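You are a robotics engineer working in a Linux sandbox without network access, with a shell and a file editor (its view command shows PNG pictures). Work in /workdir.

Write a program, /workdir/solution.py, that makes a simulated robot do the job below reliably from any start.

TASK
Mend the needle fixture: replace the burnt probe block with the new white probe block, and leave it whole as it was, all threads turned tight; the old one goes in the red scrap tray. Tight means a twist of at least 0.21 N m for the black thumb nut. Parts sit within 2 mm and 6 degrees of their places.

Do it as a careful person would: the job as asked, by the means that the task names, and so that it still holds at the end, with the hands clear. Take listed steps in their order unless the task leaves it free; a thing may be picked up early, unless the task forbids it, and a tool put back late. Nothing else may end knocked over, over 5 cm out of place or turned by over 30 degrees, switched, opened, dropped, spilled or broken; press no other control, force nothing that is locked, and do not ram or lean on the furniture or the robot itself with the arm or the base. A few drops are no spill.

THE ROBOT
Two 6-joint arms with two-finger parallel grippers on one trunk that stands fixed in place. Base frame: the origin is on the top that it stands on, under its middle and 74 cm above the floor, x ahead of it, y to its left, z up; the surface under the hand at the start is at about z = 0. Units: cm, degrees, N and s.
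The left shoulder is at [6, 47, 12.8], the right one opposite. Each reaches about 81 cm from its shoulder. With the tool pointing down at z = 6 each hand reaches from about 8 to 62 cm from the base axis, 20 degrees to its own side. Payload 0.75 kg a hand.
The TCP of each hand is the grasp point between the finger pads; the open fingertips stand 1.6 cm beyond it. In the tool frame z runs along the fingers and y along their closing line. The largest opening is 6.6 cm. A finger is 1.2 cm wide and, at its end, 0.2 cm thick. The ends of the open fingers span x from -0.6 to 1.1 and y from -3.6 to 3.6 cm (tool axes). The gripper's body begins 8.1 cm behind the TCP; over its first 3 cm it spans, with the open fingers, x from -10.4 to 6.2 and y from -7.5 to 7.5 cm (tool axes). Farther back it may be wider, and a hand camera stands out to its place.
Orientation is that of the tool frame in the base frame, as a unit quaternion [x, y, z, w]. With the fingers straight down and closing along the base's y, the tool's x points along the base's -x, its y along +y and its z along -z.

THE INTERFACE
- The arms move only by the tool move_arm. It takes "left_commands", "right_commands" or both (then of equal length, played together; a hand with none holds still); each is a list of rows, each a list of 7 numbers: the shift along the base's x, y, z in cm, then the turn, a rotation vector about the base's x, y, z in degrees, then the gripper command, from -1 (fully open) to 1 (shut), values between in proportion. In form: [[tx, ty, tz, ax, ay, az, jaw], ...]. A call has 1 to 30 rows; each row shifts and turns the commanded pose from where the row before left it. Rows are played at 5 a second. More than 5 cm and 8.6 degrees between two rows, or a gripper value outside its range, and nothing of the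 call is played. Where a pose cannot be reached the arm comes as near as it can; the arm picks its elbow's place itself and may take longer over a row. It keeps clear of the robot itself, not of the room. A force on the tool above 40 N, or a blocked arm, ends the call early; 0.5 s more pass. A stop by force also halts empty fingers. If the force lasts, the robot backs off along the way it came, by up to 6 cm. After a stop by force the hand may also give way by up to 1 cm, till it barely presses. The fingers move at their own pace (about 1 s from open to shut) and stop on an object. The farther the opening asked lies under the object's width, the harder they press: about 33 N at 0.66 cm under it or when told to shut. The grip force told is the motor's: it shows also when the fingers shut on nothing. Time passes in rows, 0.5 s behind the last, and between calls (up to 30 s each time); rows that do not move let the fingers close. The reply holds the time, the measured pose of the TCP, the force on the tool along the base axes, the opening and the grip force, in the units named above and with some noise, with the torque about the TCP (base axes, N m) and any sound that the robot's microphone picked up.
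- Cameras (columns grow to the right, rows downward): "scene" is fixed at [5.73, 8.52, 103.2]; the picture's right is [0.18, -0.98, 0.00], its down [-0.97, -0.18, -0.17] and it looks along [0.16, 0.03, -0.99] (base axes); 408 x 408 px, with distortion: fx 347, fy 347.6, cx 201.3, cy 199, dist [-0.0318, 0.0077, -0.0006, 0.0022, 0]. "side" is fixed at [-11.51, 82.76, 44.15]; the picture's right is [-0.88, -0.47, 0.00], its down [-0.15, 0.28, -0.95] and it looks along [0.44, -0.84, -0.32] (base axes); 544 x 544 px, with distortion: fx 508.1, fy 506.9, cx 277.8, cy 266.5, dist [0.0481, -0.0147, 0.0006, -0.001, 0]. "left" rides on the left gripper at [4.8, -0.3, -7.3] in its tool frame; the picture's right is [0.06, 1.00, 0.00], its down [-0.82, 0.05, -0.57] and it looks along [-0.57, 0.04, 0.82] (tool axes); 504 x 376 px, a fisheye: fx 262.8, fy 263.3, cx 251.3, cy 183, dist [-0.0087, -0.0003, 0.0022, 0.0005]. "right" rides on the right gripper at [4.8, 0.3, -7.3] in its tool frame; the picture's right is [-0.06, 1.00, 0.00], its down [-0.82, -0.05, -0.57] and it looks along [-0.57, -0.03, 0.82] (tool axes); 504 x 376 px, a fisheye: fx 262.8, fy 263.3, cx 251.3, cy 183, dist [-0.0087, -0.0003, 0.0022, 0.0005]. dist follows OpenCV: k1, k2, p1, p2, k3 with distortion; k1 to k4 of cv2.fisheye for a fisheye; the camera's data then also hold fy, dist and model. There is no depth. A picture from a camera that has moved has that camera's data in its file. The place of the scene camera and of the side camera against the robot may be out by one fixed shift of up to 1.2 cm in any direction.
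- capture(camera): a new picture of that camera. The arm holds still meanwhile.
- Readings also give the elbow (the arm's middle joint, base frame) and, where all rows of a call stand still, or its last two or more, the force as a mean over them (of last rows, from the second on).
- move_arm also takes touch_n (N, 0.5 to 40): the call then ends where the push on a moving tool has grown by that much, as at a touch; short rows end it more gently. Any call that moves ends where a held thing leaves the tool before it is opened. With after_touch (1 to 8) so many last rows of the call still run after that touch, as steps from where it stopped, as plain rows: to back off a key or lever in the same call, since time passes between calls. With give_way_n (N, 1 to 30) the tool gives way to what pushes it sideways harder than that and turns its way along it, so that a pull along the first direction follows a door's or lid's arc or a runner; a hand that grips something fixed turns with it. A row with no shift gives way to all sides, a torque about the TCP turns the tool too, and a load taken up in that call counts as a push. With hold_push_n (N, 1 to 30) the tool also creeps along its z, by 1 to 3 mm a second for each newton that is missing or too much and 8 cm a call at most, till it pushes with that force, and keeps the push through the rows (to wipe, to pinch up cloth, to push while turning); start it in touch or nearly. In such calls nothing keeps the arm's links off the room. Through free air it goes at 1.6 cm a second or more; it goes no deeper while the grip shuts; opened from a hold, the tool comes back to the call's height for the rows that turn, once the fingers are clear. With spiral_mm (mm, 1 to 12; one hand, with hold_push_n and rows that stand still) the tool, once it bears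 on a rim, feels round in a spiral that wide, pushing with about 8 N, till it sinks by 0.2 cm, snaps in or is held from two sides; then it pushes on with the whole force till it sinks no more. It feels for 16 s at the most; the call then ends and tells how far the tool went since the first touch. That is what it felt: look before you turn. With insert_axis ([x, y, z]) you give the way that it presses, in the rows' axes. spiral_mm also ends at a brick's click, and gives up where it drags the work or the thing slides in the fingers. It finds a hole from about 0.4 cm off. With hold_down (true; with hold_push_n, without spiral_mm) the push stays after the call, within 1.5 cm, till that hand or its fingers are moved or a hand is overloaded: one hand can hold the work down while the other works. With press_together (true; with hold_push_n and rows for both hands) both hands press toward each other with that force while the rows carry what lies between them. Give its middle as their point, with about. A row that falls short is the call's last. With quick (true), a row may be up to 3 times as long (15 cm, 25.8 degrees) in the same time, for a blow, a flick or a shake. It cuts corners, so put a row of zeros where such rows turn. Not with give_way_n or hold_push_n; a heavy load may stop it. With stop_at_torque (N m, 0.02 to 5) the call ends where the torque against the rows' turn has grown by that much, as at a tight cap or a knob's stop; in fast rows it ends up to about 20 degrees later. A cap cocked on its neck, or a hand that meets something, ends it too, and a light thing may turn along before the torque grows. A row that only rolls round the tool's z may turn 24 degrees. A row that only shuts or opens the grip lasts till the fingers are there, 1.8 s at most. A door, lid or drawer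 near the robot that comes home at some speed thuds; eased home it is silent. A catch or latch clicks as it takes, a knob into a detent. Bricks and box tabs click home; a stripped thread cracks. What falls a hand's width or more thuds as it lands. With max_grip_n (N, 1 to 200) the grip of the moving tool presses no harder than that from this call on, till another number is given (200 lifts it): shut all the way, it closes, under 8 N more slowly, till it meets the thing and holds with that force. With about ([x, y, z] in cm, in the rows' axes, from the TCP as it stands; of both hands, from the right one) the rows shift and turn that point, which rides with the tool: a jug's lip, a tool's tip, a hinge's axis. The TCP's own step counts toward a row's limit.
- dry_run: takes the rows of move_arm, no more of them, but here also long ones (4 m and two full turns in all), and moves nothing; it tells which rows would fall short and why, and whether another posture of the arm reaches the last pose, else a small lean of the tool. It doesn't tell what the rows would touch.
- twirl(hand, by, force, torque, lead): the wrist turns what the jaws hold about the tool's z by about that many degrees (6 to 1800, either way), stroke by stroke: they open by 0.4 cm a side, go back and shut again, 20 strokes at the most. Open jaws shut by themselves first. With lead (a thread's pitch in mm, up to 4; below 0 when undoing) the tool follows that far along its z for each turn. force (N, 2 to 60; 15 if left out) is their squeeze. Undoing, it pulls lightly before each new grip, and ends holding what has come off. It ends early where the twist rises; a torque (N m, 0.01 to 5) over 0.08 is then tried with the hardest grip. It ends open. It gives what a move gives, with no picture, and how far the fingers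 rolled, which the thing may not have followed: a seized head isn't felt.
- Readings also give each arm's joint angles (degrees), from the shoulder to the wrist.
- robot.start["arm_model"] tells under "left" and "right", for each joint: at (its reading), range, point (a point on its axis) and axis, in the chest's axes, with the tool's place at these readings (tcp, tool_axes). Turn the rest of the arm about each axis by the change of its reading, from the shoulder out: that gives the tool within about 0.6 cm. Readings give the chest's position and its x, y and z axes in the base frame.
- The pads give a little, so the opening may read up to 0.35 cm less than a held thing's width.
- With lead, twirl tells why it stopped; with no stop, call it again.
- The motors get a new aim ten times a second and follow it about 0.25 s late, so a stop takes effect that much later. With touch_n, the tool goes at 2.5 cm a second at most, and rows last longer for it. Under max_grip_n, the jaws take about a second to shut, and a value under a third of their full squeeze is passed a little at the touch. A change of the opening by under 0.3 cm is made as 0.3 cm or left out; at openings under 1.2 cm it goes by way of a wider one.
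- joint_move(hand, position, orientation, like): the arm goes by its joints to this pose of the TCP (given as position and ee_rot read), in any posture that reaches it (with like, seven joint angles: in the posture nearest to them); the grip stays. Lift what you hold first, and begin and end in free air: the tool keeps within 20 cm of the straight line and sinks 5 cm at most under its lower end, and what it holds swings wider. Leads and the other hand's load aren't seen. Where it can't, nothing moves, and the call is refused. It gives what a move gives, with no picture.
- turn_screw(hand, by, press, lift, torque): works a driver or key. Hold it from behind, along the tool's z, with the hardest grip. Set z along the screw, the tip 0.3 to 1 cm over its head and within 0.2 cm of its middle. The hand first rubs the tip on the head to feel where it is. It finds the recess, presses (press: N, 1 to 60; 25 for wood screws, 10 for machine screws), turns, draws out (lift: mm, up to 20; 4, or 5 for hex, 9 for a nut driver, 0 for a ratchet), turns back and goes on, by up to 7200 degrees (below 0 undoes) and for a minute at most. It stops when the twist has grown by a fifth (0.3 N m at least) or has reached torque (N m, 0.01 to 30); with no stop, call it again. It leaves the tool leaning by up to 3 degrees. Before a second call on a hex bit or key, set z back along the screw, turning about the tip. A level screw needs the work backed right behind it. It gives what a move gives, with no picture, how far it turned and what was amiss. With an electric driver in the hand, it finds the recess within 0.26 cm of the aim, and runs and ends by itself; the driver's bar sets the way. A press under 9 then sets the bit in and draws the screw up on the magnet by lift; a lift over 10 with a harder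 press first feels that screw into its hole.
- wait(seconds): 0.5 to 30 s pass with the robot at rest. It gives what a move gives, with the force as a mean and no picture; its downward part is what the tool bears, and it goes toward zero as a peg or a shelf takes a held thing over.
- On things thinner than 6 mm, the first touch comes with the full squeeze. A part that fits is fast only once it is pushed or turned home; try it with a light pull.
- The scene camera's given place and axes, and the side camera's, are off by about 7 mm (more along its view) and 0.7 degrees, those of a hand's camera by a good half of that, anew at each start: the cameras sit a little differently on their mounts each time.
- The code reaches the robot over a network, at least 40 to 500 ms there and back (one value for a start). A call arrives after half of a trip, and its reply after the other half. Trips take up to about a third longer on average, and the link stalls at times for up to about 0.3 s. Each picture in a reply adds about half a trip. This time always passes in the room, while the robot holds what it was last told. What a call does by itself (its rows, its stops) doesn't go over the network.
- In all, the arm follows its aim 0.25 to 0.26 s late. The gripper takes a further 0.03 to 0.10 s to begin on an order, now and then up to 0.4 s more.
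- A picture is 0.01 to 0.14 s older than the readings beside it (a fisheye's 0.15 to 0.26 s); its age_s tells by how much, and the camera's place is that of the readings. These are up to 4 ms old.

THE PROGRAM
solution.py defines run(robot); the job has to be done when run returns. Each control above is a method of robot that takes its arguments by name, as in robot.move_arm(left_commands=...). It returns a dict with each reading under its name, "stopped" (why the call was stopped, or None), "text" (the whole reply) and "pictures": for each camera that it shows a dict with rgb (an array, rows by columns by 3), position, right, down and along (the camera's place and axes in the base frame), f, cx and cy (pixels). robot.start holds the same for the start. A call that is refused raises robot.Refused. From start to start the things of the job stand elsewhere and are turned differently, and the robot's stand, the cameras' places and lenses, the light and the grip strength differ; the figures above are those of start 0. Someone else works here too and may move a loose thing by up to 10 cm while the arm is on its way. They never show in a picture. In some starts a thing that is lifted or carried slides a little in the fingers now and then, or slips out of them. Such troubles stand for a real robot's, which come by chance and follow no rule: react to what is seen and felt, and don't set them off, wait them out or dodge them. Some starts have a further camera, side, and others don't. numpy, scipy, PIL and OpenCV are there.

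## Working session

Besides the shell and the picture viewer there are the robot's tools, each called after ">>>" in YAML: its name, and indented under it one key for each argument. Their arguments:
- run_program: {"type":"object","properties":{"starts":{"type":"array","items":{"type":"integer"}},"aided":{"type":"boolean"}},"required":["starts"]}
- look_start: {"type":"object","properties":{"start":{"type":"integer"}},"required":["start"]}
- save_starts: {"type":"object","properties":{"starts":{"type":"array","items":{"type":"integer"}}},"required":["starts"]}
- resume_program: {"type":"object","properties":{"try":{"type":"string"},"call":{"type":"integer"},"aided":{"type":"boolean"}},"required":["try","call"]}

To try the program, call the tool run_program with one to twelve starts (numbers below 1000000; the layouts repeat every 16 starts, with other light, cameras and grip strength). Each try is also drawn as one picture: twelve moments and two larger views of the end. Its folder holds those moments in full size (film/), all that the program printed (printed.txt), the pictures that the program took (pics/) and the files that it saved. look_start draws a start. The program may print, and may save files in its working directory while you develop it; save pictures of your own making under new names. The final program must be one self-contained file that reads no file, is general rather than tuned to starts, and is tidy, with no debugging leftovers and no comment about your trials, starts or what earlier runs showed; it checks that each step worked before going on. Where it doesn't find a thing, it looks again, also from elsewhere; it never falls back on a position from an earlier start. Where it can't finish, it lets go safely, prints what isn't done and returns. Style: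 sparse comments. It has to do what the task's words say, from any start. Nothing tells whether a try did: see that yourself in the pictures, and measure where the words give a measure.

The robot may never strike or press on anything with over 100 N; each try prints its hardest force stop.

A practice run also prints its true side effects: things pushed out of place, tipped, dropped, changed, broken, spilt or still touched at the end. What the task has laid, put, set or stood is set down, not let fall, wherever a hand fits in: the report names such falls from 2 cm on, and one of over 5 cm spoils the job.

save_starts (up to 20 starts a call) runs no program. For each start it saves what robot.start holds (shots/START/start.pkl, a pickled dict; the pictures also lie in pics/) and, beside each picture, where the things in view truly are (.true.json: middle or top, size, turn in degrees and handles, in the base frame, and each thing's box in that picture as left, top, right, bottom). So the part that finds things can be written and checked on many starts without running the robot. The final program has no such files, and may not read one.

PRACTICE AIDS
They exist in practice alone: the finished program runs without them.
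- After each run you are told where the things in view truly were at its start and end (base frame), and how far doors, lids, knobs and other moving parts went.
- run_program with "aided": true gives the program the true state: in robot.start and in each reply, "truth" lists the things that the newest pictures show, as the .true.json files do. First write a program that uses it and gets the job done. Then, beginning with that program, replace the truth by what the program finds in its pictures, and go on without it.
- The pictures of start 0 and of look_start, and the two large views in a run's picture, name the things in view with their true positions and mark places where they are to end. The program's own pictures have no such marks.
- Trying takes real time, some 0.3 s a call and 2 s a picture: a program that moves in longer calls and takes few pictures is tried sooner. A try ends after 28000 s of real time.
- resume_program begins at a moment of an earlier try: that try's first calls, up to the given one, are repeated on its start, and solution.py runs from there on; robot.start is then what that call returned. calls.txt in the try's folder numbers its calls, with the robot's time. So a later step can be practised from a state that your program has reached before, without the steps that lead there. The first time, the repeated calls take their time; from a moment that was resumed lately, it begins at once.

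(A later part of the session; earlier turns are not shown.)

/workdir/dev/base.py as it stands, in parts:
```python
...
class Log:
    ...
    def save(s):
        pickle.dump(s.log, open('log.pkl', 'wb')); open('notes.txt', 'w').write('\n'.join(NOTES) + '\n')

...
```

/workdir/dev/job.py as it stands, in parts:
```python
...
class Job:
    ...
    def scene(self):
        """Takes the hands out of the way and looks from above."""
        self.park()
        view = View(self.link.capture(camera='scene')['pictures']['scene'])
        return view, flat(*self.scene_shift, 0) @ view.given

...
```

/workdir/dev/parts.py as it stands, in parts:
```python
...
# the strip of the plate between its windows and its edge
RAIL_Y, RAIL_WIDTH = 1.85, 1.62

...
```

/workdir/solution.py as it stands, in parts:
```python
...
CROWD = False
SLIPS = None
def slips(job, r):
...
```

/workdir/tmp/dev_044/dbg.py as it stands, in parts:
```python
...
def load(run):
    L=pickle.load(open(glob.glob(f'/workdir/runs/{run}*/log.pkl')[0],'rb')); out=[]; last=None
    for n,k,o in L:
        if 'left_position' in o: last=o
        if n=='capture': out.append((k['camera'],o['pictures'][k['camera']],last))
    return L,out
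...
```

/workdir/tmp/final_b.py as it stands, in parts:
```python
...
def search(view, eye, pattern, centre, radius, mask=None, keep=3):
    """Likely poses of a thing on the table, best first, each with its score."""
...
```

>>> run_program:
  starts: [216,217,219,220,221,223]
  aided: true

```text
start 216: the program ran to its end; ended at 806 s after 441 calls; force stops 0; side effects: none; picture: runs/047_start216/film.png
truly, at the start (base frame, cm): needle fixture middle [35.8, 15.1, 3.5], turned -102.0 degrees; blue probe block middle [36.5, 20.1, 3.9], turned -102.0 degrees; white probe block middle [20.4, -5.5, 2.1], turned -49.0 degrees; yellow probe block middle [34.3, 10.3, 3.9], turned -102.0 degrees; green guide plate middle [35.4, 15.2, 4.3], turned -102.0 degrees; black thumb nut middle [37.3, 23.8, 6.4], turned -102.0 degrees; black thumb nut middle [33.5, 6.6, 6.4], turned -102.0 degrees; burnt probe block middle [35.4, 15.2, 3.9], turned -102.0 degrees; red scrap tray top [15.8, 8.2, 0.4], turned 94.0 degrees; red scrap tray middle [15.8, 8.2, 1.4], turned 94.0 degrees; fixture leaflet middle [56.9, 6.4, 13.3], turned -85.0 degrees
truly, at the end (base frame, cm): needle fixture middle [35.6, 15.2, 3.5], turned -103.0 degrees; blue probe block middle [36.4, 20.2, 3.9], turned -103.0 degrees; white probe block middle [35.3, 15.3, 3.9], turned -102.0 degrees; yellow probe block middle [34.2, 10.4, 3.9], turned -102.0 degrees; green guide plate middle [35.3, 15.2, 4.3], turned -103.0 degrees; black thumb nut middle [37.2, 23.9, 6.4], turned 84.0 degrees; black thumb nut middle [33.4, 6.7, 6.4], turned -113.0 degrees; burnt probe block middle [15.8, 8.5, 2.5], turned -85.0 degrees; red scrap tray top [15.8, 8.2, 0.4], turned 94.0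 degrees; red scrap tray middle [15.8, 8.2, 1.4], turned 94.0 degrees
nut tightened to 0.44 N m as read
nut tightened to 0.39 N m as read
ALL DONE

start 217: the program ran to its end; ended at 883 s after 508 calls; force stops 0; side effects: none; picture: runs/047_start217/film.png
truly, at the start (base frame, cm): needle fixture middle [27.1, 15.4, 3.5], turned -56.0 degrees; blue probe block middle [24.0, 19.4, 3.9], turned -56.0 degrees; white probe block middle [27.7, -7.4, 2.1], turned -104.0 degrees; yellow probe block middle [29.6, 11.1, 3.9], turned -56.0 degrees; green guide plate middle [26.8, 15.2, 4.3], turned -56.0 degrees; black thumb nut middle [21.9, 22.5, 6.4], turned -56.0 degrees; black thumb nut middle [31.8, 7.9, 6.4], turned -56.0 degrees; burnt probe block middle [26.8, 15.2, 3.9], turned -56.0 degrees; red scrap tray top [15.5, -12.6, 0.4], turned -141.0 degrees; fixture leaflet middle [51.7, 8.4, 13.3], turned -94.0 degrees; red scrap tray middle [15.5, -12.6, 1.4], turned -141.0 degrees; needle bin middle [58.5, 57.0, 3.0], turned -90.0 degrees
truly, at the end (base frame, cm): needle fixture middle [27.2, 15.5, 3.5], turned -56.0 degrees; blue probe block middle [24.1, 19.4, 3.9], turned -56.0 degrees; white probe block middle [26.9, 15.3, 3.9], turned -56.0 degrees; yellow probe block middle [29.7, 11.2, 3.9], turned -56.0 degrees; green guide plate middle [26.9, 15.2, 4.3], turned -56.0 degrees; black thumb nut middle [22.0, 22.6, 6.4], turned -167.0 degrees; black thumb nut middle [31.9, 8.0, 6.4], turned 25.0 degrees; burnt probe block middle [15.6, -12.7, 2.5], turned -51.0 degrees; red scrap tray top [15.5, -12.6, 0.4], turned -141.0 degrees; needle bin middle [58.5, 57.0, 3.0], turned -90.0 degrees; red scrap tray middle [15.5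, -12.6, 1.4], turned -141.0 degrees; fixture leaflet middle [51.7, 8.4, 13.3], turned -94.0 degrees
stopped in row 15 (left hand): the held thing left the tool; the commanded pose is now the measured one
nut tightened to 0.42 N m as read
nut tightened to 0.45 N m as read
ALL DONE

start 219: the program ran to its end; ended at 805 s after 490 calls; force stops 0; side effects: none; picture: runs/047_start219/film.png
truly, at the start (base frame, cm): needle fixture middle [33.7, 22.3, 3.5], turned -120.0 degrees; blue probe block middle [35.9, 26.8, 3.9], turned -120.0 degrees; white probe block middle [23.5, -8.8, 2.1], turned -4.0 degrees; yellow probe block middle [30.9, 18.2, 3.9], turned -120.0 degrees; green guide plate middle [33.4, 22.5, 4.3], turned -120.0 degrees; black thumb nut middle [37.9, 30.1, 6.4], turned -120.0 degrees; black thumb nut middle [29.0, 14.9, 6.4], turned -120.0 degrees; burnt probe block middle [33.4, 22.5, 3.9], turned -120.0 degrees; red scrap tray top [31.3, 1.0, 0.4], turned -10.0 degrees; needle bin middle [63.5, 57.0, 3.0], turned -90.0 degrees
truly, at the end (base frame, cm): needle fixture middle [33.7, 22.4, 3.5], turned -120.0 degrees; blue probe block middle [35.9, 26.9, 3.9], turned -120.0 degrees; white probe block middle [33.3, 22.6, 3.9], turned 60.0 degrees; yellow probe block middle [30.8, 18.3, 3.9], turned -120.0 degrees; green guide plate middle [33.5, 22.6, 4.3], turned -120.0 degrees; black thumb nut middle [37.8, 30.2, 6.4], turned -162.0 degrees; black thumb nut middle [28.9, 15.0, 6.4], turned -74.0 degrees; burnt probe block middle [31.6, 0.9, 2.5], turned -99.0 degrees; red scrap tray top [31.3, 1.0, 0.4], turned -10.0 degrees; needle bin middle [63.5, 57.0, 3.0], turned -90.0 degrees
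nut tightened to 0.41 N m as read
nut tightened to 0.41 N m as read
ALL DONE

start 220: the program ran to its end; ended at 720 s after 459 calls; force stops 0; side effects: none; picture: runs/047_start220/film.png
truly, at the start (base frame, cm): needle fixture middle [38.0, 10.9, 3.5], turned -80.0 degrees; blue probe block middle [36.8, 15.7, 3.9], turned -80.0 degrees; white probe block middle [25.2, -6.4, 2.1], turned 119.0 degrees; yellow probe block middle [38.5, 5.9, 3.9], turned -80.0 degrees; green guide plate middle [37.7, 10.8, 4.3], turned -80.0 degrees; black thumb nut middle [36.2, 19.5, 6.4], turned -80.0 degrees; black thumb nut middle [39.2, 2.1, 6.4], turned -80.0 degrees; burnt probe block middle [37.7, 10.8, 3.9], turned -80.0 degrees; red scrap tray top [19.5, 12.5, 0.4], turned 60.0 degrees; fixture leaflet middle [60.1, -2.8, 13.3], turned -85.0 degrees; red scrap tray middle [19.5, 12.5, 1.4], turned 60.0 degrees; needle bin middle [63.5, 57.0, 3.0], turned -90.0 degrees
truly, at the end (base frame, cm): needle fixture middle [37.8, 11.0, 3.5], turned -83.0 degrees; blue probe block middle [36.9, 15.9, 3.9], turned -83.0 degrees; white probe block middle [37.5, 11.0, 3.9], turned 97.0 degrees; yellow probe block middle [38.0, 6.0, 3.9], turned -83.0 degrees; green guide plate middle [37.5, 11.0, 4.3], turned -84.0 degrees; black thumb nut middle [36.5, 19.7, 6.4], turned 17.0 degrees; black thumb nut middle [38.5, 2.2, 6.4], turned -78.0 degrees; burnt probe block middle [19.5, 12.5, 2.5], turned -120.0 degrees; red scrap tray top [19.5, 12.4, 0.4], turned 60.0 degrees; red scrap tray middle [19.5, 12.4, 1.4], turned 60.0 degrees; needle bin middle [63.5, 57.0, 3.0], turned -90.0 degrees
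nut tightened to 0.39 N m as read
nut tightened to 0.40 N m as read
ALL DONE

start 221: the program ran to its end; ended at 816 s after 511 calls; force stops 0; side effects: none; picture: runs/047_start221/film.png
truly, at the start (base frame, cm): needle fixture middle [28.4, 8.3, 3.5], turned -135.0 degrees; blue probe block middle [31.7, 12.1, 3.9], turned -135.0 degrees; white probe block middle [17.3, -24.1, 2.1], turned -89.0 degrees; yellow probe block middle [24.5, 5.1, 3.9], turned -135.0 degrees; green guide plate middle [28.1, 8.6, 4.3], turned -135.0 degrees; black thumb nut middle [34.4, 14.8, 6.4], turned -135.0 degrees; black thumb nut middle [21.8, 2.4, 6.4], turned -135.0 degrees; burnt probe block middle [28.1, 8.6, 3.9], turned -135.0 degrees; red scrap tray top [34.5, -15.7, 0.4], turned 95.0 degrees; red scrap tray middle [34.5, -15.7, 1.4], turned 95.0 degrees; fixture leaflet middle [53.7, -0.3, 13.3], turned -93.0 degrees
truly, at the end (base frame, cm): needle fixture middle [28.2, 8.5, 3.5], turned -135.0 degrees; blue probe block middle [31.5, 12.3, 3.9], turned -135.0 degrees; white probe block middle [28.0, 8.8, 3.9], turned -135.0 degrees; yellow probe block middle [24.4, 5.2, 3.9], turned -135.0 degrees; green guide plate middle [27.9, 8.7, 4.3], turned -135.0 degrees; black thumb nut middle [34.2, 14.9, 6.4], turned 44.0 degrees; black thumb nut middle [21.8, 2.5, 6.4], turned -150.0 degrees; burnt probe block middle [34.5, -15.9, 2.5], turned -85.0 degrees; red scrap tray top [34.5, -15.7, 0.4], turned 95.0 degrees; red scrap tray middle [34.5, -15.7, 1.4], turned 95.0 degrees; needle bin middle [58.5, 47.0, 3.0], turned -90.0 degrees
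nut tightened to 0.45 N m as read
nut tightened to 0.40 N m as read
ALL DONE

start 223: the program ran to its end; ended at 678 s after 417 calls; force stops 0; side effects: none; picture: runs/047_start223/film.png
truly, at the start (base frame, cm): needle fixture middle [34.4, -3.1, 3.5], turned -94.0 degrees; blue probe block middle [34.3, 2.0, 3.9], turned -94.0 degrees; white probe block middle [4.7, -11.4, 2.1], turned -160.0 degrees; yellow probe block middle [33.7, -8.0, 3.9], turned -94.0 degrees; green guide plate middle [34.0, -3.0, 4.3], turned -94.0 degrees; black thumb nut middle [34.6, 5.8, 6.4], turned -94.0 degrees; black thumb nut middle [33.5, -11.8, 6.4], turned -94.0 degrees; burnt probe block middle [34.0, -3.0, 3.9], turned -94.0 degrees; red scrap tray top [17.8, -6.1, 0.4], turned -121.0 degrees; fixture leaflet middle [60.7, -2.9, 13.3], turned -89.0 degrees; red scrap tray middle [17.8, -6.1, 1.4], turned -121.0 degrees
truly, at the end (base frame, cm): needle fixture middle [33.9, -2.9, 3.5], turned -92.0 degrees; blue probe block middle [33.7, 2.1, 3.9], turned -92.0 degrees; white probe block middle [33.6, -2.9, 3.9], turned -92.0 degrees; yellow probe block middle [33.3, -7.9, 3.9], turned -92.0 degrees; green guide plate middle [33.5, -2.8, 4.3], turned -92.0 degrees; black thumb nut middle [33.8, 5.9, 6.4], turned 43.0 degrees; black thumb nut middle [33.2, -11.7, 6.4], turned 57.0 degrees; burnt probe block middle [17.9, -6.0, 2.5], turned -121.0 degrees; red scrap tray top [17.9, -6.1, 0.4], turned -122.0 degrees; needle bin middle [63.5, 42.0, 3.0], turned -90.0 degrees; red scrap tray middle [17.9, -6.1, 1.4], turned -122.0 degrees
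nut tightened to 0.39 N m as read
nut tightened to 0.39 N m as read
ALL DONE
```

```bash
cd /workdir; python3 tmp/scan.py 047; for d in runs/047_*; do echo $d; grep -A22 "HUG" $d/notes.txt | grep "HUG\|\] plate\|held\|SNAG\|spot" | cut -c1-110 | head -9; done; grep -B6 -A10 SNAG runs/047_start217/notes.txt | cut -c1-200
```

```text
047_start216 fz (np.float64(20.8), 260) put the p side (10.9, 4) find the  tilt (0, 441) {'nee': (0.2, -1), 'red': (0.0, 0)} [] []
047_start217 fz (np.float64(22.9), 372) tighten a side (10.6, 6) find the  tilt (0, 508) {'nee': (0.1, 0), 'red': (0.0, 0)} [] ['stopped in row 15 (left hand): the held ']
047_start219 fz (np.float64(16.4), 274) put the p side (10.0, 229) fit the w tilt (0, 490) {'nee': (0.1, 0), 'red': (0.0, 0)} [] []
047_start220 fz (np.float64(23.6), 163) lift the  side (11.7, 103) undo a nu tilt (0, 459) {'nee': (0.2, -3), 'red': (0.1, 0)} [] []
047_start221 fz (np.float64(24.8), 329) put the p side (9.9, 4) find the  tilt (0, 511) {'nee': (0.3, 0), 'red': (0.0, 0)} [] []
047_start223 fz (np.float64(17.4), 145) undo a nu side (8.8, 4) find the  tilt (0, 417) {'nee': (0.5, 2), 'red': (0.1, -1)} [] []
runs/047_start216
[234 432] HUG 0.30 0.35 [  27.1    15.42   -0.07 -103.67    0.42] 1.47
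[236 437] held 115 0.86 [-0.07  0.01 -0.13 -0.    0.35 -0.03]
[245 450] plate 177 0.99 [  27.11   15.39   -0.02 -103.74    0.12]
[248 458] plate 187 0.96 [  27.13   15.44    0.04 -103.76    0.28]
[250 460] plate 180 1.00 [  27.08   15.42    0.01 -103.74    0.17]
[252 463] plate 166 0.99 [  27.08   15.39   -0.   -103.87    0.22]
[255 466] held 114 0.86 [-0.02  0.01 -0.15 -0.   -0.    0.02]
[255 466] spot guide plate 2.57 [   4.    20.     0.  -103.7    0. ]
[257 471] held 130 0.98 [-0.02  0.   -0.15 -0.   -0.03 -0.03]
runs/047_start217
[289 511] HUG 0.30 0.35 [ 24.03   5.25   0.04 -55.37   0.13] 1.65
[291 516] held 114 0.86 [-0.1   0.01 -0.06 -0.47 -5.59  0.03]
[300 528] plate 167 1.00 [ 23.97   5.29   0.02 -54.87   0.04]
[303 538] plate 191 0.94 [ 23.94   5.3    0.05 -54.84   0.15]
[305 540] plate 172 1.00 [ 23.94   5.28   0.04 -54.84   0.15]
[307 542] plate 161 1.00 [ 23.95   5.29   0.03 -54.89   0.25]
[310 546] held 133 1.00 [-0.11 -0.01  0.04  0.    0.49 -0.01]
[310 546] spot guide plate 7.71 [ 28.    37.     0.   -24.79   0.  ]
[312 552] held 130 0.98 [-0.11 -0.01  0.04  0.01  0.45 -0.02]
runs/047_start219
[269 439] HUG 0.30 0.35 [  26.77   28.67   -0.   -118.8     0.25] 1.50
[271 443] held 126 0.95 [-0.12  0.01  0.   -0.   -0.05 -0.06]
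[280 454] plate 179 1.00 [  26.79   28.75   -0.02 -118.64    0.45]
[283 462] plate 182 0.89 [  26.77   28.78    0.05 -118.69    0.44]
[285 464] plate 173 1.00 [  26.8    28.73   -0.04 -118.68    0.33]
[287 466] plate 166 1.00 [  26.81   28.72   -0.06 -118.65    0.24]
[290 469] held 130 1.00 [-0.04  0.01 -0.03 -0.   -0.   -0.14]
[290 469] spot guide plate 2.76 [   4.     20.      0.   -118.44    0.  ]
[292 474] held 126 0.96 [-0.05  0.01 -0.03 -0.   -0.03 -0.17]
runs/047_start220
[241 392] HUG 0.30 0.35 [ 31.18   1.32  -0.03 -79.75   0.24] 1.49
[243 397] held 137 1.00 [-0.16  0.01 -0.09 -0.    0.37 -0.05]
[251 408] plate 177 1.00 [ 31.21   1.49  -0.01 -79.46   0.21]
[254 416] plate 198 0.93 [ 31.23   1.4   -0.02 -79.63   0.15]
[256 419] plate 172 1.00 [ 31.19   1.48   0.01 -79.47   0.21]
[258 420] plate 166 1.00 [ 31.2    1.45  -0.01 -79.52   0.21]
[261 423] held 135 1.00 [-0.2   0.01 -0.23 -0.   -0.01  0.07]
[261 423] spot guide plate 3.39 [  5.    19.     0.   -94.25   0.  ]
[263 428] held 130 0.96 [-0.2   0.01 -0.23 -0.    0.01  0.01]
runs/047_start221
[302 482] HUG 0.30 0.35 [  21.87   14.44   -0.06 -136.58    0.57] 1.47
[304 485] held 122 0.91 [-0.01  0.01 -0.12 -0.01  0.21 -0.15]
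[313 496] plate 183 1.00 [  21.93   14.42    0.03 -136.79    0.3 ]
[316 504] plate 206 1.00 [  22.03   14.49    0.03 -136.71    0.47]
[319 508] plate 182 1.00 [  21.92   14.38    0.05 -136.75    0.4 ]
[321 510] plate 169 0.99 [  21.89   14.41   -0.   -136.71    0.42]
[324 512] held 129 0.91 [-0.09  0.01  0.05 -0.   -0.19  0.02]
[324 512] spot guide plate 2.09 [   4.     20.      0.   -136.51    0.  ]
[326 516] held 140 0.99 [-0.09  0.01  0.05 -0.01 -0.2   0.02]
runs/047_start223
[236 373] HUG none
[239 382] plate 209 0.93 [  30.02  -37.1     0.01 -137.19    0.23]
[242 385] plate 200 0.90 [  30.08  -37.02    0.01 -137.14    0.08]
[246 389] plate 200 0.95 [  30.02  -37.02   -0.07 -137.15    0.11]
[249 393] held 182 0.90 [ 0.01 -0.   -0.13 -0.   -0.48  0.12]
[251 397] held 181 0.90 [ 0.01  0.   -0.13 -0.01 -0.45  0.14]
[256 403] held 188 0.93 [ 0.01 -0.   -0.13 -0.01 -0.42  0.14]
[89 177] centre [-0.02  0.07  0.01 -0.07 -0.01 -0.06] [0.08 0.99 0.33 0.12 0.17 0.06]
[90 181] turned False [-0.8 -1.   0. ] -0.03 2.90 159.76
[91 182] lift [ 0.05 -0.02  0.96 -0.03  0.03 -0.07] [-0.5  0.  -3.8]
[92 184] lift [ 0.05 -0.    1.8  -0.11 -0.03  0.03] [-0.2 -0.4 -2.7]
[93 184] held 54 0.96 [-0.02 -0.    0.    0.   -0.   -0.  ]
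[93 184] spot thumb nut 2.16 [  6.    19.     0.   132.91   0.  ]
[95 195] SNAG stopped in row 15 (left hand): the held thing left the tool; the commanded pose is now the measured one
      truth needl[27.1, 15.4, 3.5]-56/0 white[16.0, 1.9, 2.1]-90/0 green[26.8, 15.2, 4.3]-56/0 black[7.3, 19.7, 0.8]30/0 black[31.8, 7.9, 6.4]-56/0 burnt[26.8, 15.2, 3.9]-56/0
[100 204] small thumb nut 67 0.99 [  7.36  19.61   0.   146.36   0.34]
MARK 3 call 100
[100 204] ===== undo a nut
[103 211] learn [ 0.01  0.02 -0.06 -0.09  0.06  0.  ]
[103 211] see 272 0.93 [ 27.05  15.36   0.04 -55.63   0.1 ] [0.01 0.01 0.03]
[105 213] learn [-0.02 -0.01 -0.05 -0.08  0.07  0.1 ]
[105 213] see 246 0.97 [ 27.11  15.36   0.04 -55.73   0.1 ] [0.01 0.01 0.03]
[106 213] learn [-0.01  0.   -0.05 -0.06  0.09  0.06]
[106 213] see 247 0.97 [ 27.14  15.35   0.04 -55.72   0.1 ] [0.01 0.01 0.03]
```

```bash
cd /workdir && sed -i 's/RAIL_Y, RAIL_WIDTH = 1.85, 1.62/RAIL_Y, RAIL_WIDTH = 1.85, 1.6/' dev/parts.py && ./mk.sh; sed -i "s/^SLIPS = None/SLIPS = {'remove_plate': (6,7), 'fit_plate': (1,3), 'unscrew': (2,3), 'screw_on': (1,2)}/" solution.py; cp -r dev tmp/dev_048
```

```text
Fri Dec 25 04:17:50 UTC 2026
```

>>> run_program:
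  starts: [224,225,226,227,228,229,230,231]
  aided: true

```text
start 224: the program ran to its end; ended at 783 s after 512 calls; force stops 0; side effects: none; picture: runs/048_start224/film.png
truly, at the start (base frame, cm): needle fixture middle [28.0, 20.5, 3.5], turned -90.0 degrees; blue probe block middle [27.7, 25.5, 3.9], turned -90.0 degrees; white probe block middle [20.7, 0.4, 2.1], turned -17.0 degrees; yellow probe block middle [27.7, 15.5, 3.9], turned -90.0 degrees; green guide plate middle [27.7, 20.5, 4.3], turned -90.0 degrees; black thumb nut middle [27.7, 29.3, 6.4], turned -90.0 degrees; black thumb nut middle [27.7, 11.7, 6.4], turned -90.0 degrees; burnt probe block middle [27.7, 20.5, 3.9], turned -90.0 degrees; red scrap tray top [21.9, -22.4, 0.4], turned -136.0 degrees; red scrap tray middle [21.9, -22.4, 1.4], turned -136.0 degrees
truly, at the end (base frame, cm): needle fixture middle [28.0, 20.5, 3.5], turned -90.0 degrees; blue probe block middle [27.6, 25.5, 3.9], turned -90.0 degrees; white probe block middle [27.6, 20.5, 3.9], turned -91.0 degrees; yellow probe block middle [27.6, 15.5, 3.9], turned -90.0 degrees; green guide plate middle [27.7, 20.4, 4.3], turned -90.0 degrees; black thumb nut middle [20.9, 19.7, 1.5], turned -20.0 degrees; black thumb nut middle [12.6, 12.5, 0.8], turned -16.0 degrees; burnt probe block middle [21.8, -22.8, 2.5], turned -136.0 degrees; red scrap tray top [21.9, -22.4, 0.4], turned -136.0 degrees; red scrap tray middle [21.9, -22.4, 1.4], turned -136.0 degrees; needle bin middle [58.5, 57.0, 3.0], turned -90.0 degrees
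test slip
test slip
test slip
test slip
the thumb nut is not to be seen
the thumb nut is not to be seen
the thumb nut is not to be seen
the thumb nut is not to be seen
the thumb nut is not to be seen
NOT DONE tighten a nut

start 225: the program ran to its end; ended at 913 s after 540 calls; force stops 0; side effects: none; picture: runs/048_start225/film.png
truly, at the start (base frame, cm): needle fixture middle [35.0, 8.2, 3.5], turned -101.0 degrees; blue probe block middle [35.5, 13.2, 3.9], turned -101.0 degrees; white probe block middle [13.5, -23.6, 2.1], turned -180.0 degrees; yellow probe block middle [33.7, 3.4, 3.9], turned -101.0 degrees; green guide plate middle [34.6, 8.3, 4.3], turned -101.0 degrees; black thumb nut middle [36.2, 16.9, 6.4], turned -101.0 degrees; black thumb nut middle [33.0, -0.4, 6.4], turned -101.0 degrees; burnt probe block middle [34.6, 8.3, 3.9], turned -101.0 degrees; red scrap tray top [17.7, -8.1, 0.4], turned -162.0 degrees; red scrap tray middle [17.7, -8.1, 1.4], turned -162.0 degrees; fixture leaflet middle [59.4, -4.6, 13.3], turned -90.0 degrees
truly, at the end (base frame, cm): needle fixture middle [35.0, 8.2, 3.5], turned -101.0 degrees; blue probe block middle [35.6, 13.2, 3.9], turned -101.0 degrees; white probe block middle [34.6, 8.3, 3.9], turned 79.0 degrees; yellow probe block middle [33.7, 3.4, 3.9], turned -101.0 degrees; green guide plate middle [34.6, 8.2, 4.3], turned -101.0 degrees; black thumb nut middle [36.3, 16.9, 6.4], turned -120.0 degrees; black thumb nut middle [30.9, -13.1, 0.8], turned -128.0 degrees; burnt probe block middle [17.6, -8.3, 2.5], turned -72.0 degrees; red scrap tray top [17.7, -8.1, 0.4], turned -162.0 degrees; needle bin middle [63.5, 52.0, 3.0], turned -90.0 degrees; red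 scrap tray middle [17.7, -8.1, 1.4], turned -162.0 degrees
test slip
test slip
test slip
test slip
the thumb nut is not where it was
the thumb nut is not where it was
the thumb nut is not where it was
the thumb nut is not where it was
the nut does not come tight
NOT DONE tighten a nut

start 226: the program ran to its end; ended at 803 s after 533 calls; force stops 0; side effects: none; picture: runs/048_start226/film.png
truly, at the start (base frame, cm): needle fixture middle [31.6, 3.8, 3.5], turned -90.0 degrees; blue probe block middle [31.3, 8.8, 3.9], turned -90.0 degrees; white probe block middle [24.2, -23.4, 2.1], turned 140.0 degrees; yellow probe block middle [31.3, -1.2, 3.9], turned -90.0 degrees; green guide plate middle [31.3, 3.8, 4.3], turned -90.0 degrees; black thumb nut middle [31.3, 12.6, 6.4], turned -90.0 degrees; black thumb nut middle [31.3, -5.0, 6.4], turned -90.0 degrees; burnt probe block middle [31.3, 3.8, 3.9], turned -90.0 degrees; red scrap tray top [13.7, -6.3, 0.4], turned -112.0 degrees; fixture leaflet middle [55.7, -12.8, 13.3], turned -106.0 degrees; red scrap tray middle [13.7, -6.3, 1.4], turned -112.0 degrees
truly, at the end (base frame, cm): needle fixture middle [31.3, 3.8, 3.5], turned -90.0 degrees; blue probe block middle [30.9, 8.8, 3.9], turned -90.0 degrees; white probe block middle [30.9, 3.9, 3.9], turned 90.0 degrees; yellow probe block middle [31.0, -1.2, 3.9], turned -90.0 degrees; green guide plate middle [31.0, 3.7, 4.3], turned -90.0 degrees; black thumb nut middle [30.9, 12.6, 6.4], turned 102.0 degrees; black thumb nut middle [31.0, -5.0, 6.4], turned 52.0 degrees; burnt probe block middle [13.4, -5.8, 2.5], turned -22.0 degrees; red scrap tray top [13.7, -6.3, 0.4], turned -112.0 degrees; needle bin middle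 [63.5, 42.0, 3.0], turned -90.0 degrees; fixture leaflet middle [55.7, -12.8, 13.3], turned -106.0 degrees; red scrap tray middle [13.7, -6.3, 1.4], turned -112.0 degrees
test slip
test slip
test slip
test slip
the hand has come down on something
nut tightened to 0.39 N m as read
nut tightened to 0.40 N m as read
ALL DONE

start 227: the program ran to its end; ended at 812 s after 349 calls; force stops 0; side effects: none; picture: runs/048_start227/film.png
truly, at the start (base frame, cm): needle fixture middle [30.1, 7.6, 3.5], turned -97.0 degrees; blue probe block middle [30.3, 12.6, 3.9], turned -97.0 degrees; white probe block middle [17.9, -17.5, 2.1], turned -36.0 degrees; yellow probe block middle [29.1, 2.6, 3.9], turned -97.0 degrees; green guide plate middle [29.7, 7.6, 4.3], turned -97.0 degrees; black thumb nut middle [30.8, 16.3, 6.4], turned -97.0 degrees; black thumb nut middle [28.7, -1.1, 6.4], turned -97.0 degrees; burnt probe block middle [29.7, 7.6, 3.9], turned -97.0 degrees; red scrap tray top [3.0, -12.2, 0.4], turned -2.0 degrees; fixture leaflet middle [51.0, 1.0, 13.3], turned -97.0 degrees; red scrap tray middle [3.0, -12.2, 1.4], turned -2.0 degrees
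truly, at the end (base frame, cm): needle fixture middle [30.0, 7.6, 3.5], turned -97.0 degrees; blue probe block middle [30.3, 12.6, 3.9], turned -97.0 degrees; white probe block middle [16.8, -8.0, 2.1], turned -50.0 degrees; yellow probe block middle [29.1, 2.7, 3.9], turned -97.0 degrees; green guide plate middle [40.2, 6.6, 2.7], turned -100.0 degrees; black thumb nut middle [29.1, 20.6, 0.8], turned -55.0 degrees; black thumb nut middle [26.0, -13.4, 0.8], turned -115.0 degrees; burnt probe block middle [29.7, 7.6, 3.9], turned -97.0 degrees; red scrap tray top [3.0, -12.2, 0.4], turned -2.0 degrees; needle bin middle [58.5, 47.0, 3.0], turned -90.0 degrees; red scrap tray middle [3.0, -12.2, 1.4], turned -2.0 degrees
test slip
test slip
the guide plate is not to be seen
the guide plate is not to be seen
the guide plate is not to be seen
the guide plate is not to be seen
the guide plate is not to be seen
NOT DONE lift the plate off

start 228: the program ran to its end; ended at 966 s after 482 calls; force stops 0; side effects: none; picture: runs/048_start228/film.png
truly, at the start (base frame, cm): needle fixture middle [33.9, 5.7, 3.5], turned -92.0 degrees; blue probe block middle [33.8, 10.7, 3.9], turned -92.0 degrees; white probe block middle [26.6, -15.9, 2.1], turned -54.0 degrees; yellow probe block middle [33.4, 0.8, 3.9], turned -92.0 degrees; green guide plate middle [33.6, 5.8, 4.3], turned -92.0 degrees; black thumb nut middle [34.0, 14.5, 6.4], turned -92.0 degrees; black thumb nut middle [33.2, -3.0, 6.4], turned -92.0 degrees; burnt probe block middle [33.6, 5.8, 3.9], turned -92.0 degrees; red scrap tray top [19.1, -2.9, 0.4], turned 69.0 degrees; fixture leaflet middle [53.8, 6.8, 13.3], turned -88.0 degrees; red scrap tray middle [19.1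, -2.9, 1.4], turned 69.0 degrees
truly, at the end (base frame, cm): needle fixture middle [33.9, 5.7, 3.5], turned -93.0 degrees; blue probe block middle [33.8, 10.7, 3.9], turned -93.0 degrees; white probe block middle [33.5, 5.7, 3.9], turned -93.0 degrees; yellow probe block middle [33.3, 0.7, 3.9], turned -93.0 degrees; green guide plate middle [20.4, 6.4, 1.3], turned -85.0 degrees; black thumb nut middle [32.7, 18.7, 0.8], turned -74.0 degrees; black thumb nut middle [29.9, -16.2, 0.8], turned -92.0 degrees; burnt probe block middle [13.8, -3.3, 2.5], turned -84.0 degrees; red scrap tray top [13.1, -3.4, 0.4], turned 97.0 degrees; fixture leaflet middle [53.8, 6.8, 13.3], turned -88.0 degrees
test slip
test slip
the white block is not where it was
test slip
the guide plate is not to be seen
the guide plate is not to be seen
the guide plate is not to be seen
the guide plate is not to be seen
the guide plate is not to be seen
NOT DONE put the plate back

start 229: the program ran to its end; ended at 848 s after 506 calls; force stops 0; side effects: none; picture: runs/048_start229/film.png
truly, at the start (base frame, cm): needle fixture middle [34.2, 1.5, 3.5], turned -98.0 degrees; blue probe block middle [34.5, 6.5, 3.9], turned -98.0 degrees; white probe block middle [32.5, -21.9, 2.1], turned 46.0 degrees; yellow probe block middle [33.1, -3.4, 3.9], turned -98.0 degrees; green guide plate middle [33.8, 1.5, 4.3], turned -98.0 degrees; black thumb nut middle [35.0, 10.3, 6.4], turned -98.0 degrees; black thumb nut middle [32.6, -7.2, 6.4], turned -98.0 degrees; burnt probe block middle [33.8, 1.5, 3.9], turned -98.0 degrees; red scrap tray top [15.9, -15.3, 0.4], turned -125.0 degrees; fixture leaflet middle [54.7, -8.0, 13.3], turned -89.0 degrees; red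 scrap tray middle [15.9, -15.3, 1.4], turned -125.0 degrees
truly, at the end (base frame, cm): needle fixture middle [34.2, 1.5, 3.5], turned -98.0 degrees; blue probe block middle [34.5, 6.5, 3.9], turned -98.0 degrees; white probe block middle [33.8, 1.6, 3.9], turned 82.0 degrees; yellow probe block middle [33.1, -3.4, 3.9], turned -98.0 degrees; green guide plate middle [33.8, 1.5, 4.3], turned -98.0 degrees; black thumb nut middle [28.3, 11.1, 1.5], turned 82.0 degrees; black thumb nut middle [30.1, -21.0, 0.8], turned -113.0 degrees; burnt probe block middle [15.9, -15.4, 2.5], turned -125.0 degrees; red scrap tray top [15.9, -15.3, 0.4], turned -125.0 degrees; needle bin middle [58.5, 42.0, 3.0], turned -90.0 degrees; red scrap tray middle [15.9, -15.3, 1.4], turned -125.0 degrees; fixture leaflet middle [54.7, -8.0, 13.3], turned -89.0 degrees
test slip
test slip
test slip
test slip
the thumb nut is not to be seen
the thumb nut is not to be seen
the thumb nut is not to be seen
the thumb nut is not to be seen
the thumb nut is not to be seen
NOT DONE tighten a nut

start 230: the program ran to its end; ended at 696 s after 472 calls; force stops 0; side effects: none; picture: runs/048_start230/film.png
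truly, at the start (base frame, cm): needle fixture middle [22.2, 13.4, 3.5], turned -104.0 degrees; blue probe block middle [23.0, 18.3, 3.9], turned -104.0 degrees; white probe block middle [26.6, -12.3, 2.1], turned 66.0 degrees; yellow probe block middle [20.6, 8.6, 3.9], turned -104.0 degrees; green guide plate middle [21.8, 13.5, 4.3], turned -104.0 degrees; black thumb nut middle [23.9, 22.0, 6.4], turned -104.0 degrees; black thumb nut middle [19.8, 4.9, 6.4], turned -104.0 degrees; burnt probe block middle [21.8, 13.5, 3.9], turned -104.0 degrees; red scrap tray top [10.0, -13.9, 0.4], turned 94.0 degrees; fixture leaflet middle [46.1, -9.8, 13.3], turned -78.0 degrees; red scrap tray middle [10.0, -13.9, 1.4], turned 94.0 degrees; needle bin middle [58.5, 47.0, 3.0], turned -90.0 degrees
truly, at the end (base frame, cm): needle fixture middle [22.2, 13.4, 3.5], turned -104.0 degrees; blue probe block middle [23.1, 18.3, 3.9], turned -104.0 degrees; white probe block middle [21.9, 13.4, 3.9], turned 76.0 degrees; yellow probe block middle [20.7, 8.6, 3.9], turned -104.0 degrees; green guide plate middle [21.9, 13.4, 4.3], turned -104.0 degrees; black thumb nut middle [22.2, 21.1, 7.0], turned -135.0 degrees; black thumb nut middle [4.6, 18.0, 0.8], turned -124.0 degrees; burnt probe block middle [9.6, -14.4, 2.5], turned -176.0 degrees; red scrap tray top [10.0, -13.9, 0.4], turned 94.0 degrees; needle bin middle [58.5, 47.0, 3.0], turned -90.0 degrees; fixture leaflet middle [46.1, -9.8, 13.3], turned -78.0 degrees; red scrap tray middle [10.0, -13.9, 1.4], turned 94.0 degrees
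test slip
test slip
test slip
test slip
the nut is not to be seen on its stud
the nut is not to be seen on its stud
the nut is not to be seen on its stud
the nut is not to be seen on its stud
the nut is not to be seen on its stud
NOT DONE tighten a nut

start 231: the program ran to its end; ended at 807 s after 491 calls; force stops 0; side effects: none; picture: runs/048_start231/film.png
truly, at the start (base frame, cm): needle fixture middle [36.6, 2.5, 3.5], turned -85.0 degrees; blue probe block middle [35.8, 7.4, 3.9], turned -85.0 degrees; white probe block middle [26.5, -13.2, 2.1], turned 135.0 degrees; yellow probe block middle [36.7, -2.5, 3.9], turned -85.0 degrees; green guide plate middle [36.3, 2.5, 4.3], turned -85.0 degrees; black thumb nut middle [35.4, 11.2, 6.4], turned -85.0 degrees; black thumb nut middle [37.1, -6.3, 6.4], turned -85.0 degrees; burnt probe block middle [36.3, 2.5, 3.9], turned -85.0 degrees; red scrap tray top [14.3, 0.5, 0.4], turned -13.0 degrees; fixture leaflet middle [60.1, -8.8, 13.3], turned -89.0 degrees; red scrap tray middle [14.3, 0.5, 1.4], turned -13.0 degrees
truly, at the end (base frame, cm): needle fixture middle [36.6, 2.5, 3.5], turned -85.0 degrees; blue probe block middle [35.8, 7.4, 3.9], turned -85.0 degrees; white probe block middle [36.3, 2.5, 3.9], turned -85.0 degrees; yellow probe block middle [36.7, -2.5, 3.9], turned -85.0 degrees; green guide plate middle [36.3, 2.5, 4.3], turned -85.0 degrees; black thumb nut middle [35.3, 14.3, 1.5], turned 6.0 degrees; black thumb nut middle [32.9, -20.2, 0.8], turned -96.0 degrees; burnt probe block middle [14.3, 0.6, 2.5], turned -103.0 degrees; red scrap tray top [14.3, 0.5, 0.4], turned -13.0 degrees; needle bin middle [63.5, 52.0, 3.0], turned -90.0 degrees
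test slip
test slip
test slip
test slip
the thumb nut is not to be seen
the thumb nut is not to be seen
the thumb nut is not to be seen
the thumb nut is not to be seen
the thumb nut is not to be seen
NOT DONE tighten a nut
```

```bash
cd /workdir && cat > tmp/sl2.py <<'E'
import glob,re,pickle,numpy as np,os
np.set_printoptions(precision=1,suppress=True,linewidth=200)
for d in sorted(glob.glob('/workdir/runs/*')):
    if not os.path.exists(d+'/notes.txt'): continue
    notes=open(d+'/notes.txt').read()
    if 'left the tool' not in notes and 'slipped' not in notes: continue
    L=pickle.load(open(d+'/log.pkl','rb'))
    for i,(n,k,o) in enumerate(L):
        if n=='move_arm' and o['stopped'] and 'left the tool' in o['stopped']:
            h='left' if 'left_commands' in k else 'right'
            prev=[x[2] for x in L[:i] if 'left_position' in x[2]][-1]
            tr=lambda R:[t for x in R for t in (x[2].get('truth') or []) if 'centre' in t]
            fx=[t for t in tr(L[:i]) if t['name']=='needle fixture']
            p=np.array(o[h+'_position']); rel=None
            if fx:
                c,a=np.array(fx[-1]['centre']),np.radians(fx[-1]['yaw']); e=p-c
                rel=np.array([e[0]*np.cos(a)+e[1]*np.sin(a),-e[0]*np.sin(a)+e[1]*np.cos(a)])
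            print(d[-12:],i,'w',prev[h+'_width'],'row',re.search(r'row (\d+)',o['stopped']).group(1),'/',len(k[h+'_commands']),'z',p[2],'moved',round(float(np.linalg.norm(p[:2]-prev[h+'_position'][:2])),1),'rel',rel)
E
python3 tmp/sl2.py; grep -h -A1 DROPPED runs/048_start22[4579]/notes.txt runs/048_start23[01]/notes.txt | grep DROPPED | cut -c1-100
```

```text
/022_start60 222 w 5.35 row 4 / 4 z 5.41 moved 0.2 rel [-17.3 -31.5]
/022_start64 316 w 4.08 row 18 / 30 z 7.58 moved 0.5 rel [-9.2 -0.5]
/022_start66 241 w 5.34 row 4 / 4 z 5.36 moved 0.1 rel [-20.6 -13.3]
/022_start67 147 w 4.0 row 6 / 17 z 8.42 moved 1.6 rel [-8.9  0.1]
/022_start70 162 w 5.36 row 4 / 4 z 9.21 moved 0.2 rel [-0.8  0.1]
/023_start64 245 w 5.35 row 7 / 8 z 10.25 moved 15.4 rel [ 0.  -8.4]
/025_start87 163 w 2.83 row 3 / 3 z 3.51 moved 0.2 rel [ 17.7 -12.8]
031_start131 91 w 2.82 row 3 / 3 z 3.39 moved 0.1 rel [-19.9  -7.2]
033_start131 267 w 5.35 row 4 / 4 z 4.96 moved 0.0 rel [ -7.5 -16.8]
034_start149 276 w 5.34 row 5 / 8 z 7.41 moved 8.7 rel [ -4.7 -11.9]
037_start162 178 w 5.35 row 4 / 4 z 8.0 moved 0.1 rel [-0.3  0.2]
038_start172 69 w 2.82 row 3 / 3 z 3.15 moved 0.2 rel [-21.2   0.5]
039_start172 85 w 4.07 row 8 / 15 z 8.63 moved 0.9 rel [-9.8  0. ]
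039_start172 97 w 4.0 row 6 / 15 z 8.61 moved 1.8 rel [-10.1   0.7]
039_start179 113 w 4.06 row 8 / 15 z 8.6 moved 0.9 rel [-9.  -0.7]
039_start179 126 w 4.02 row 7 / 15 z 8.43 moved 1.6 rel [-9.7 -0.1]
039_start179 138 w 4.02 row 7 / 15 z 8.51 moved 1.5 rel [-9.4 -0.1]
039_start179 150 w 4.02 row 7 / 15 z 8.48 moved 1.7 rel [-9.6  0.1]
039_start179 163 w 4.02 row 7 / 15 z 8.35 moved 1.4 rel [-9.4 -0.2]
039_start180 109 w 4.24 row 7 / 15 z 8.75 moved 1.4 rel [-10.2   0.1]
039_start180 121 w 4.0 row 7 / 15 z 8.44 moved 1.0 rel [-9.9 -0. ]
039_start180 140 w 4.11 row 9 / 15 z 8.38 moved 0.6 rel [-9.7 -0.9]
039_start180 153 w 4.0 row 7 / 15 z 8.43 moved 1.8 rel [-10.6   0.3]
047_start217 95 w 2.83 row 15 / 17 z 4.88 moved 5.3 rel [-14.5 -15.2]
[69 136] DROPPED thumb nut [ 19.26  23.69   7.46 121.97   0.63]
[164 291] DROPPED guide plate [15.84 20.3   8.17 82.01  0.34]
[268 420] DROPPED guide plate [18.67 20.39  8.77 92.24  0.81]
[343 509] DROPPED thumb nut [20.31 24.57 10.11 43.62  0.19]
[98 184] DROPPED thumb nut [ 35.55  18.75  11.42 -67.62   0.19]
[199 358] DROPPED guide plate [26.24 15.49  7.76 78.87  1.09]
[282 462] DROPPED guide plate [21.21 18.19  4.55 85.36  0.7 ]
[344 548] DROPPED thumb nut [  37.59   21.17   11.02 -151.29    0.85]
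[97 176] DROPPED thumb nut [ 29.06  20.84  11.55 -75.6    0.57]
[192 336] DROPPED guide plate [29.73  8.33 11.37 83.95  0.37]
[94 180] DROPPED thumb nut [  22.8    15.07    6.14 -102.77    0.63]
[190 346] DROPPED guide plate [25.33  7.62 10.29 68.94  0.65]
[293 483] DROPPED guide plate [21.83  8.66  4.9  76.64  0.47]
[354 564] DROPPED thumb nut [  28.2    11.88   10.07 -175.57    1.3 ]
[98 184] DROPPED thumb nut [13.17 20.51  6.4  56.8   0.28]
[189 336] DROPPED guide plate [ 25.79  29.04  12.06 129.93   0.68]
[303 484] DROPPED guide plate [ 27.24  31.06   4.84 161.15   0.74]
[378 582] DROPPED thumb nut [ 24.09  21.47  11.73 -81.34   0.24]
[95 179] DROPPED thumb nut [ 33.86  16.47   9.89 -78.99   0.33]
[194 348] DROPPED guide plate [32.28  8.25 11.86 77.54  0.62]
[275 449] DROPPED guide plate [22.67 14.44  8.22 64.95  0.43]
[350 543] DROPPED thumb nut [ 33.97  16.18  10.96 118.21   0.57]
```

```bash
cd /workdir && grep -v "learn\|\] see \|lift \[" runs/048_start228/notes.txt | sed -n '/293 483/,$p' | cut -c1-220 | head -14; echo; grep -v "learn\|\] see \|lift \[\|centre" runs/048_start225/notes.txt | sed -n '/344 548/,$p' | cut -c1-200 | awk 'NR<=24 || /turned/ && ++n>6 && n<14'; cat tmp/v1.py | head -20
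```

```text
[344 548] DROPPED thumb nut [  37.59   21.17   11.02 -151.29    0.85]
      truth needl[35.0, 8.2, 3.5]-101/0 white[34.6, 8.3, 3.9]79/0 green[34.6, 8.2, 4.3]-101/0 black[37.4, 23.1, 0.8]136/180 black[30.9, -13.1, 0.8]-128/0 burnt[17.6, -8.3, 2.5]-72/0
[347 551] SNAG test slip
      truth needl[35.0, 8.2, 3.5]-101/0 white[34.6, 8.3, 3.9]79/0 green[34.6, 8.2, 4.3]-101/0 black[37.4, 23.1, 0.8]136/180 black[30.9, -13.1, 0.8]-128/0 burnt[17.6, -8.3, 2.5]-72/0
[352 558] small thumb nut 67 0.99 [37.59 23.16 -0.46 29.18  0.06]
[355 562] small thumb nut 53 0.78 [37.57 23.16 -0.51 29.18  0.17]
[358 566] small thumb nut 46 0.68 [37.6  23.18 -0.48 29.18  0.17]
[358 566] small thumb nut 46 0.68 [37.6  23.18 -0.48 29.18  0.18]
[358 566] small thumb nut 12 0.18 [37.75 18.98  0.17 29.18  0.06]
[358 566] SNAG the thumb nut is not where it was
      truth needl[35.0, 8.2, 3.5]-101/0 white[34.6, 8.3, 3.9]79/0 green[34.6, 8.2, 4.3]-101/0 black[37.4, 23.1, 0.8]136/180 black[30.9, -13.1, 0.8]-128/0 burnt[17.6, -8.3, 2.5]-72/0
[362 573] small thumb nut 54 0.79 [37.53 23.17 -0.52 29.18  0.15]
[364 576] small thumb nut 53 0.78 [37.6  23.18 -0.56 29.18  0.19]
[368 582] small thumb nut 48 0.71 [37.57 23.2  -0.5  29.18  0.21]
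[371 585] small thumb nut 47 0.69 [37.6  23.2  -0.47 29.18  0.25]
[371 585] small thumb nut 47 0.69 [37.6  23.2  -0.48 29.18  0.16]
[371 585] small thumb nut 8 0.14 [39.3  19.95  0.1  29.18  0.28]
[371 585] small thumb nut 12 0.18 [35.59 19.27 -0.08 29.18  0.02]
[371 585] SNAG the thumb nut is not where it was
      truth needl[35.0, 8.2, 3.5]-101/0 white[34.6, 8.3, 3.9]79/0 green[34.6, 8.2, 4.3]-101/0 black[37.4, 23.1, 0.8]136/180 black[30.9, -13.1, 0.8]-128/0 burnt[17.6, -8.3, 2.5]-72/0
[375 592] small thumb nut 60 0.88 [37.51 23.14 -0.52 29.18  0.12]
[377 596] small thumb nut 55 0.81 [37.55 23.17 -0.52 29.18  0.09]
[380 600] small thumb nut 50 0.74 [37.6  23.21 -0.47 29.18  0.23]
[382 601] small thumb nut 47 0.69 [37.58 23.19 -0.47 29.18  0.21]
[468 762] turned False [ 0.1  0.  -0.4] 0.03 2.87 -159.44
[476 780] turned False [-0.2  0.6  0.2] -0.01 2.83 -159.96
[484 797] turned False [-0.9  0.8  0.4] -0.03 2.80 -159.65
[492 814] turned False [-0.4  0.7  0.2] -0.06 2.87 -159.54
[500 830] turned False [-0.6  0.4  0.8] -0.01 2.83 -159.68
[509 848] turned False [-0.5 -0.2  0.4] 0.01 2.80 -159.58
[517 866] turned False [ 0.7  0.2 -0.3] 0.03 2.87 -159.66
import sys
exec(open('/workdir/dev/dbg.py').read())
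run=sys.argv[1]; first=int(sys.argv[2]); L=load(run)[0]
ims=[]
for c in sys.argv[3:]:
    n,k,o=L[int(c)-first]; v=View(o['pictures'][k['camera']]); im=draw(v,[],f=1.3); cv2.putText(im,c,(5,25),0,1,(0,255,255),2); ims.append(im)
cv2.imwrite('/workdir/tmp/a.png',grid(ims,3))
```

```bash
cd /workdir && grep -v "learn\|\] see \|lift \[" runs/048_start228/notes.txt | grep -A9 "DROPPED guide" | tail -11 | cut -c1-220; for s in 224 227 229 230 231; do grep "truth" runs/048_start$s/notes.txt | tail -1 | cut -c1-220; done; grep -h -A1 "DROPPED" runs/048_*/notes.txt | grep -c DROPPED; cp runs/048_start228/film/11_*.png tmp/a.png; python3 - <<'E'
from PIL import Image
import glob
out=Image.new('RGB',(1224,816))
for i,s in enumerate((224,227,228,229,230,231)):
    f=sorted(glob.glob(f'/workdir/runs/048_start{s}/pics/*scene.png'))[-1]
    im=Image.open(f); w,h=im.size
    out.paste(im.crop((w*0.2,h*0.2,w*0.8,h*0.8)).resize((408,408),Image.LANCZOS),((i%3)*408,(i//3)*408))
out.save('/workdir/tmp/a.png')
E
```

```text
--
[335 530] DROPPED guide plate [27.88  5.97 11.6  87.13  1.09]
      truth needl[33.9, 5.7, 3.5]-93/0 white[33.5, 5.7, 3.9]-93/0 green[20.4, 6.4, 1.3]-85/180 black[32.7, 18.7, 0.8]-74/0 black[29.9, -16.2, 0.8]-92/0 burnt[13.8, -3.3, 2.5]-84/0
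[338 533] SNAG test slip
      truth needl[33.9, 5.7, 3.5]-93/0 white[33.5, 5.7, 3.9]-93/0 green[20.4, 6.4, 1.3]-85/180 black[32.7, 18.7, 0.8]-74/0 black[29.9, -16.2, 0.8]-92/0 burnt[13.8, -3.3, 2.5]-84/0
[367 621] SNAG the guide plate is not to be seen
      truth needl[33.9, 5.7, 3.5]-93/0 white[33.5, 5.7, 3.9]-93/0 green[20.4, 6.4, 1.3]-85/180 black[32.7, 18.7, 0.8]-74/0 black[29.9, -16.2, 0.8]-92/0 burnt[13.8, -3.3, 2.5]-84/0
[395 705] SNAG the guide plate is not to be seen
      truth needl[33.9, 5.7, 3.5]-93/0 white[33.5, 5.7, 3.9]-93/0 green[20.4, 6.4, 1.3]-85/180 black[32.7, 18.7, 0.8]-74/0 black[29.9, -16.2, 0.8]-92/0 burnt[13.8, -3.3, 2.5]-84/0
[423 786] SNAG the guide plate is not to be seen
      truth needl[33.9, 5.7, 3.5]-93/0 white[33.5, 5.7, 3.9]-93/0 green[20.4, 6.4, 1.3]-85/180 black[32.7, 18.7, 0.8]-74/0 black[29.9, -16.2, 0.8]-92/0 burnt[13.8, -3.3, 2.5]-84/0
      truth needl[28.0, 20.5, 3.5]-90/0 white[27.6, 20.5, 3.9]-91/0 green[27.7, 20.4, 4.3]-90/0 black[20.9, 19.7, 1.5]-20/90 black[12.6, 12.5, 0.8]-16/0 burnt[21.8, -22.8, 2.5]-136/0
      truth needl[30.0, 7.6, 3.5]-97/0 white[16.8, -8.0, 2.1]-50/0 green[40.2, 6.6, 2.7]-100/90 black[29.1, 20.6, 0.8]-55/0 black[26.0, -13.4, 0.8]-115/0 burnt[29.7, 7.6, 3.9]-97/0
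      truth needl[34.2, 1.5, 3.5]-98/0 white[33.8, 1.6, 3.9]82/0 green[33.8, 1.5, 4.3]-98/0 black[28.3, 11.1, 1.5]82/90 black[30.1, -21.0, 0.8]-113/0 burnt[15.9, -15.4, 2.5]-125/0
      truth needl[22.2, 13.4, 3.5]-104/0 white[21.9, 13.4, 3.9]76/0 green[21.9, 13.4, 4.3]-104/0 black[22.2, 21.1, 7.0]-135/153 black[4.6, 18.0, 0.8]-124/0 burnt[9.6, -14.4, 2.5]-176/0
      truth needl[36.6, 2.5, 3.5]-85/0 white[36.3, 2.5, 3.9]-85/0 green[36.3, 2.5, 4.3]-85/0 black[35.3, 14.3, 1.5]6/90 black[32.9, -20.2, 0.8]-96/0 burnt[14.3, 0.6, 2.5]-103/0
29
```

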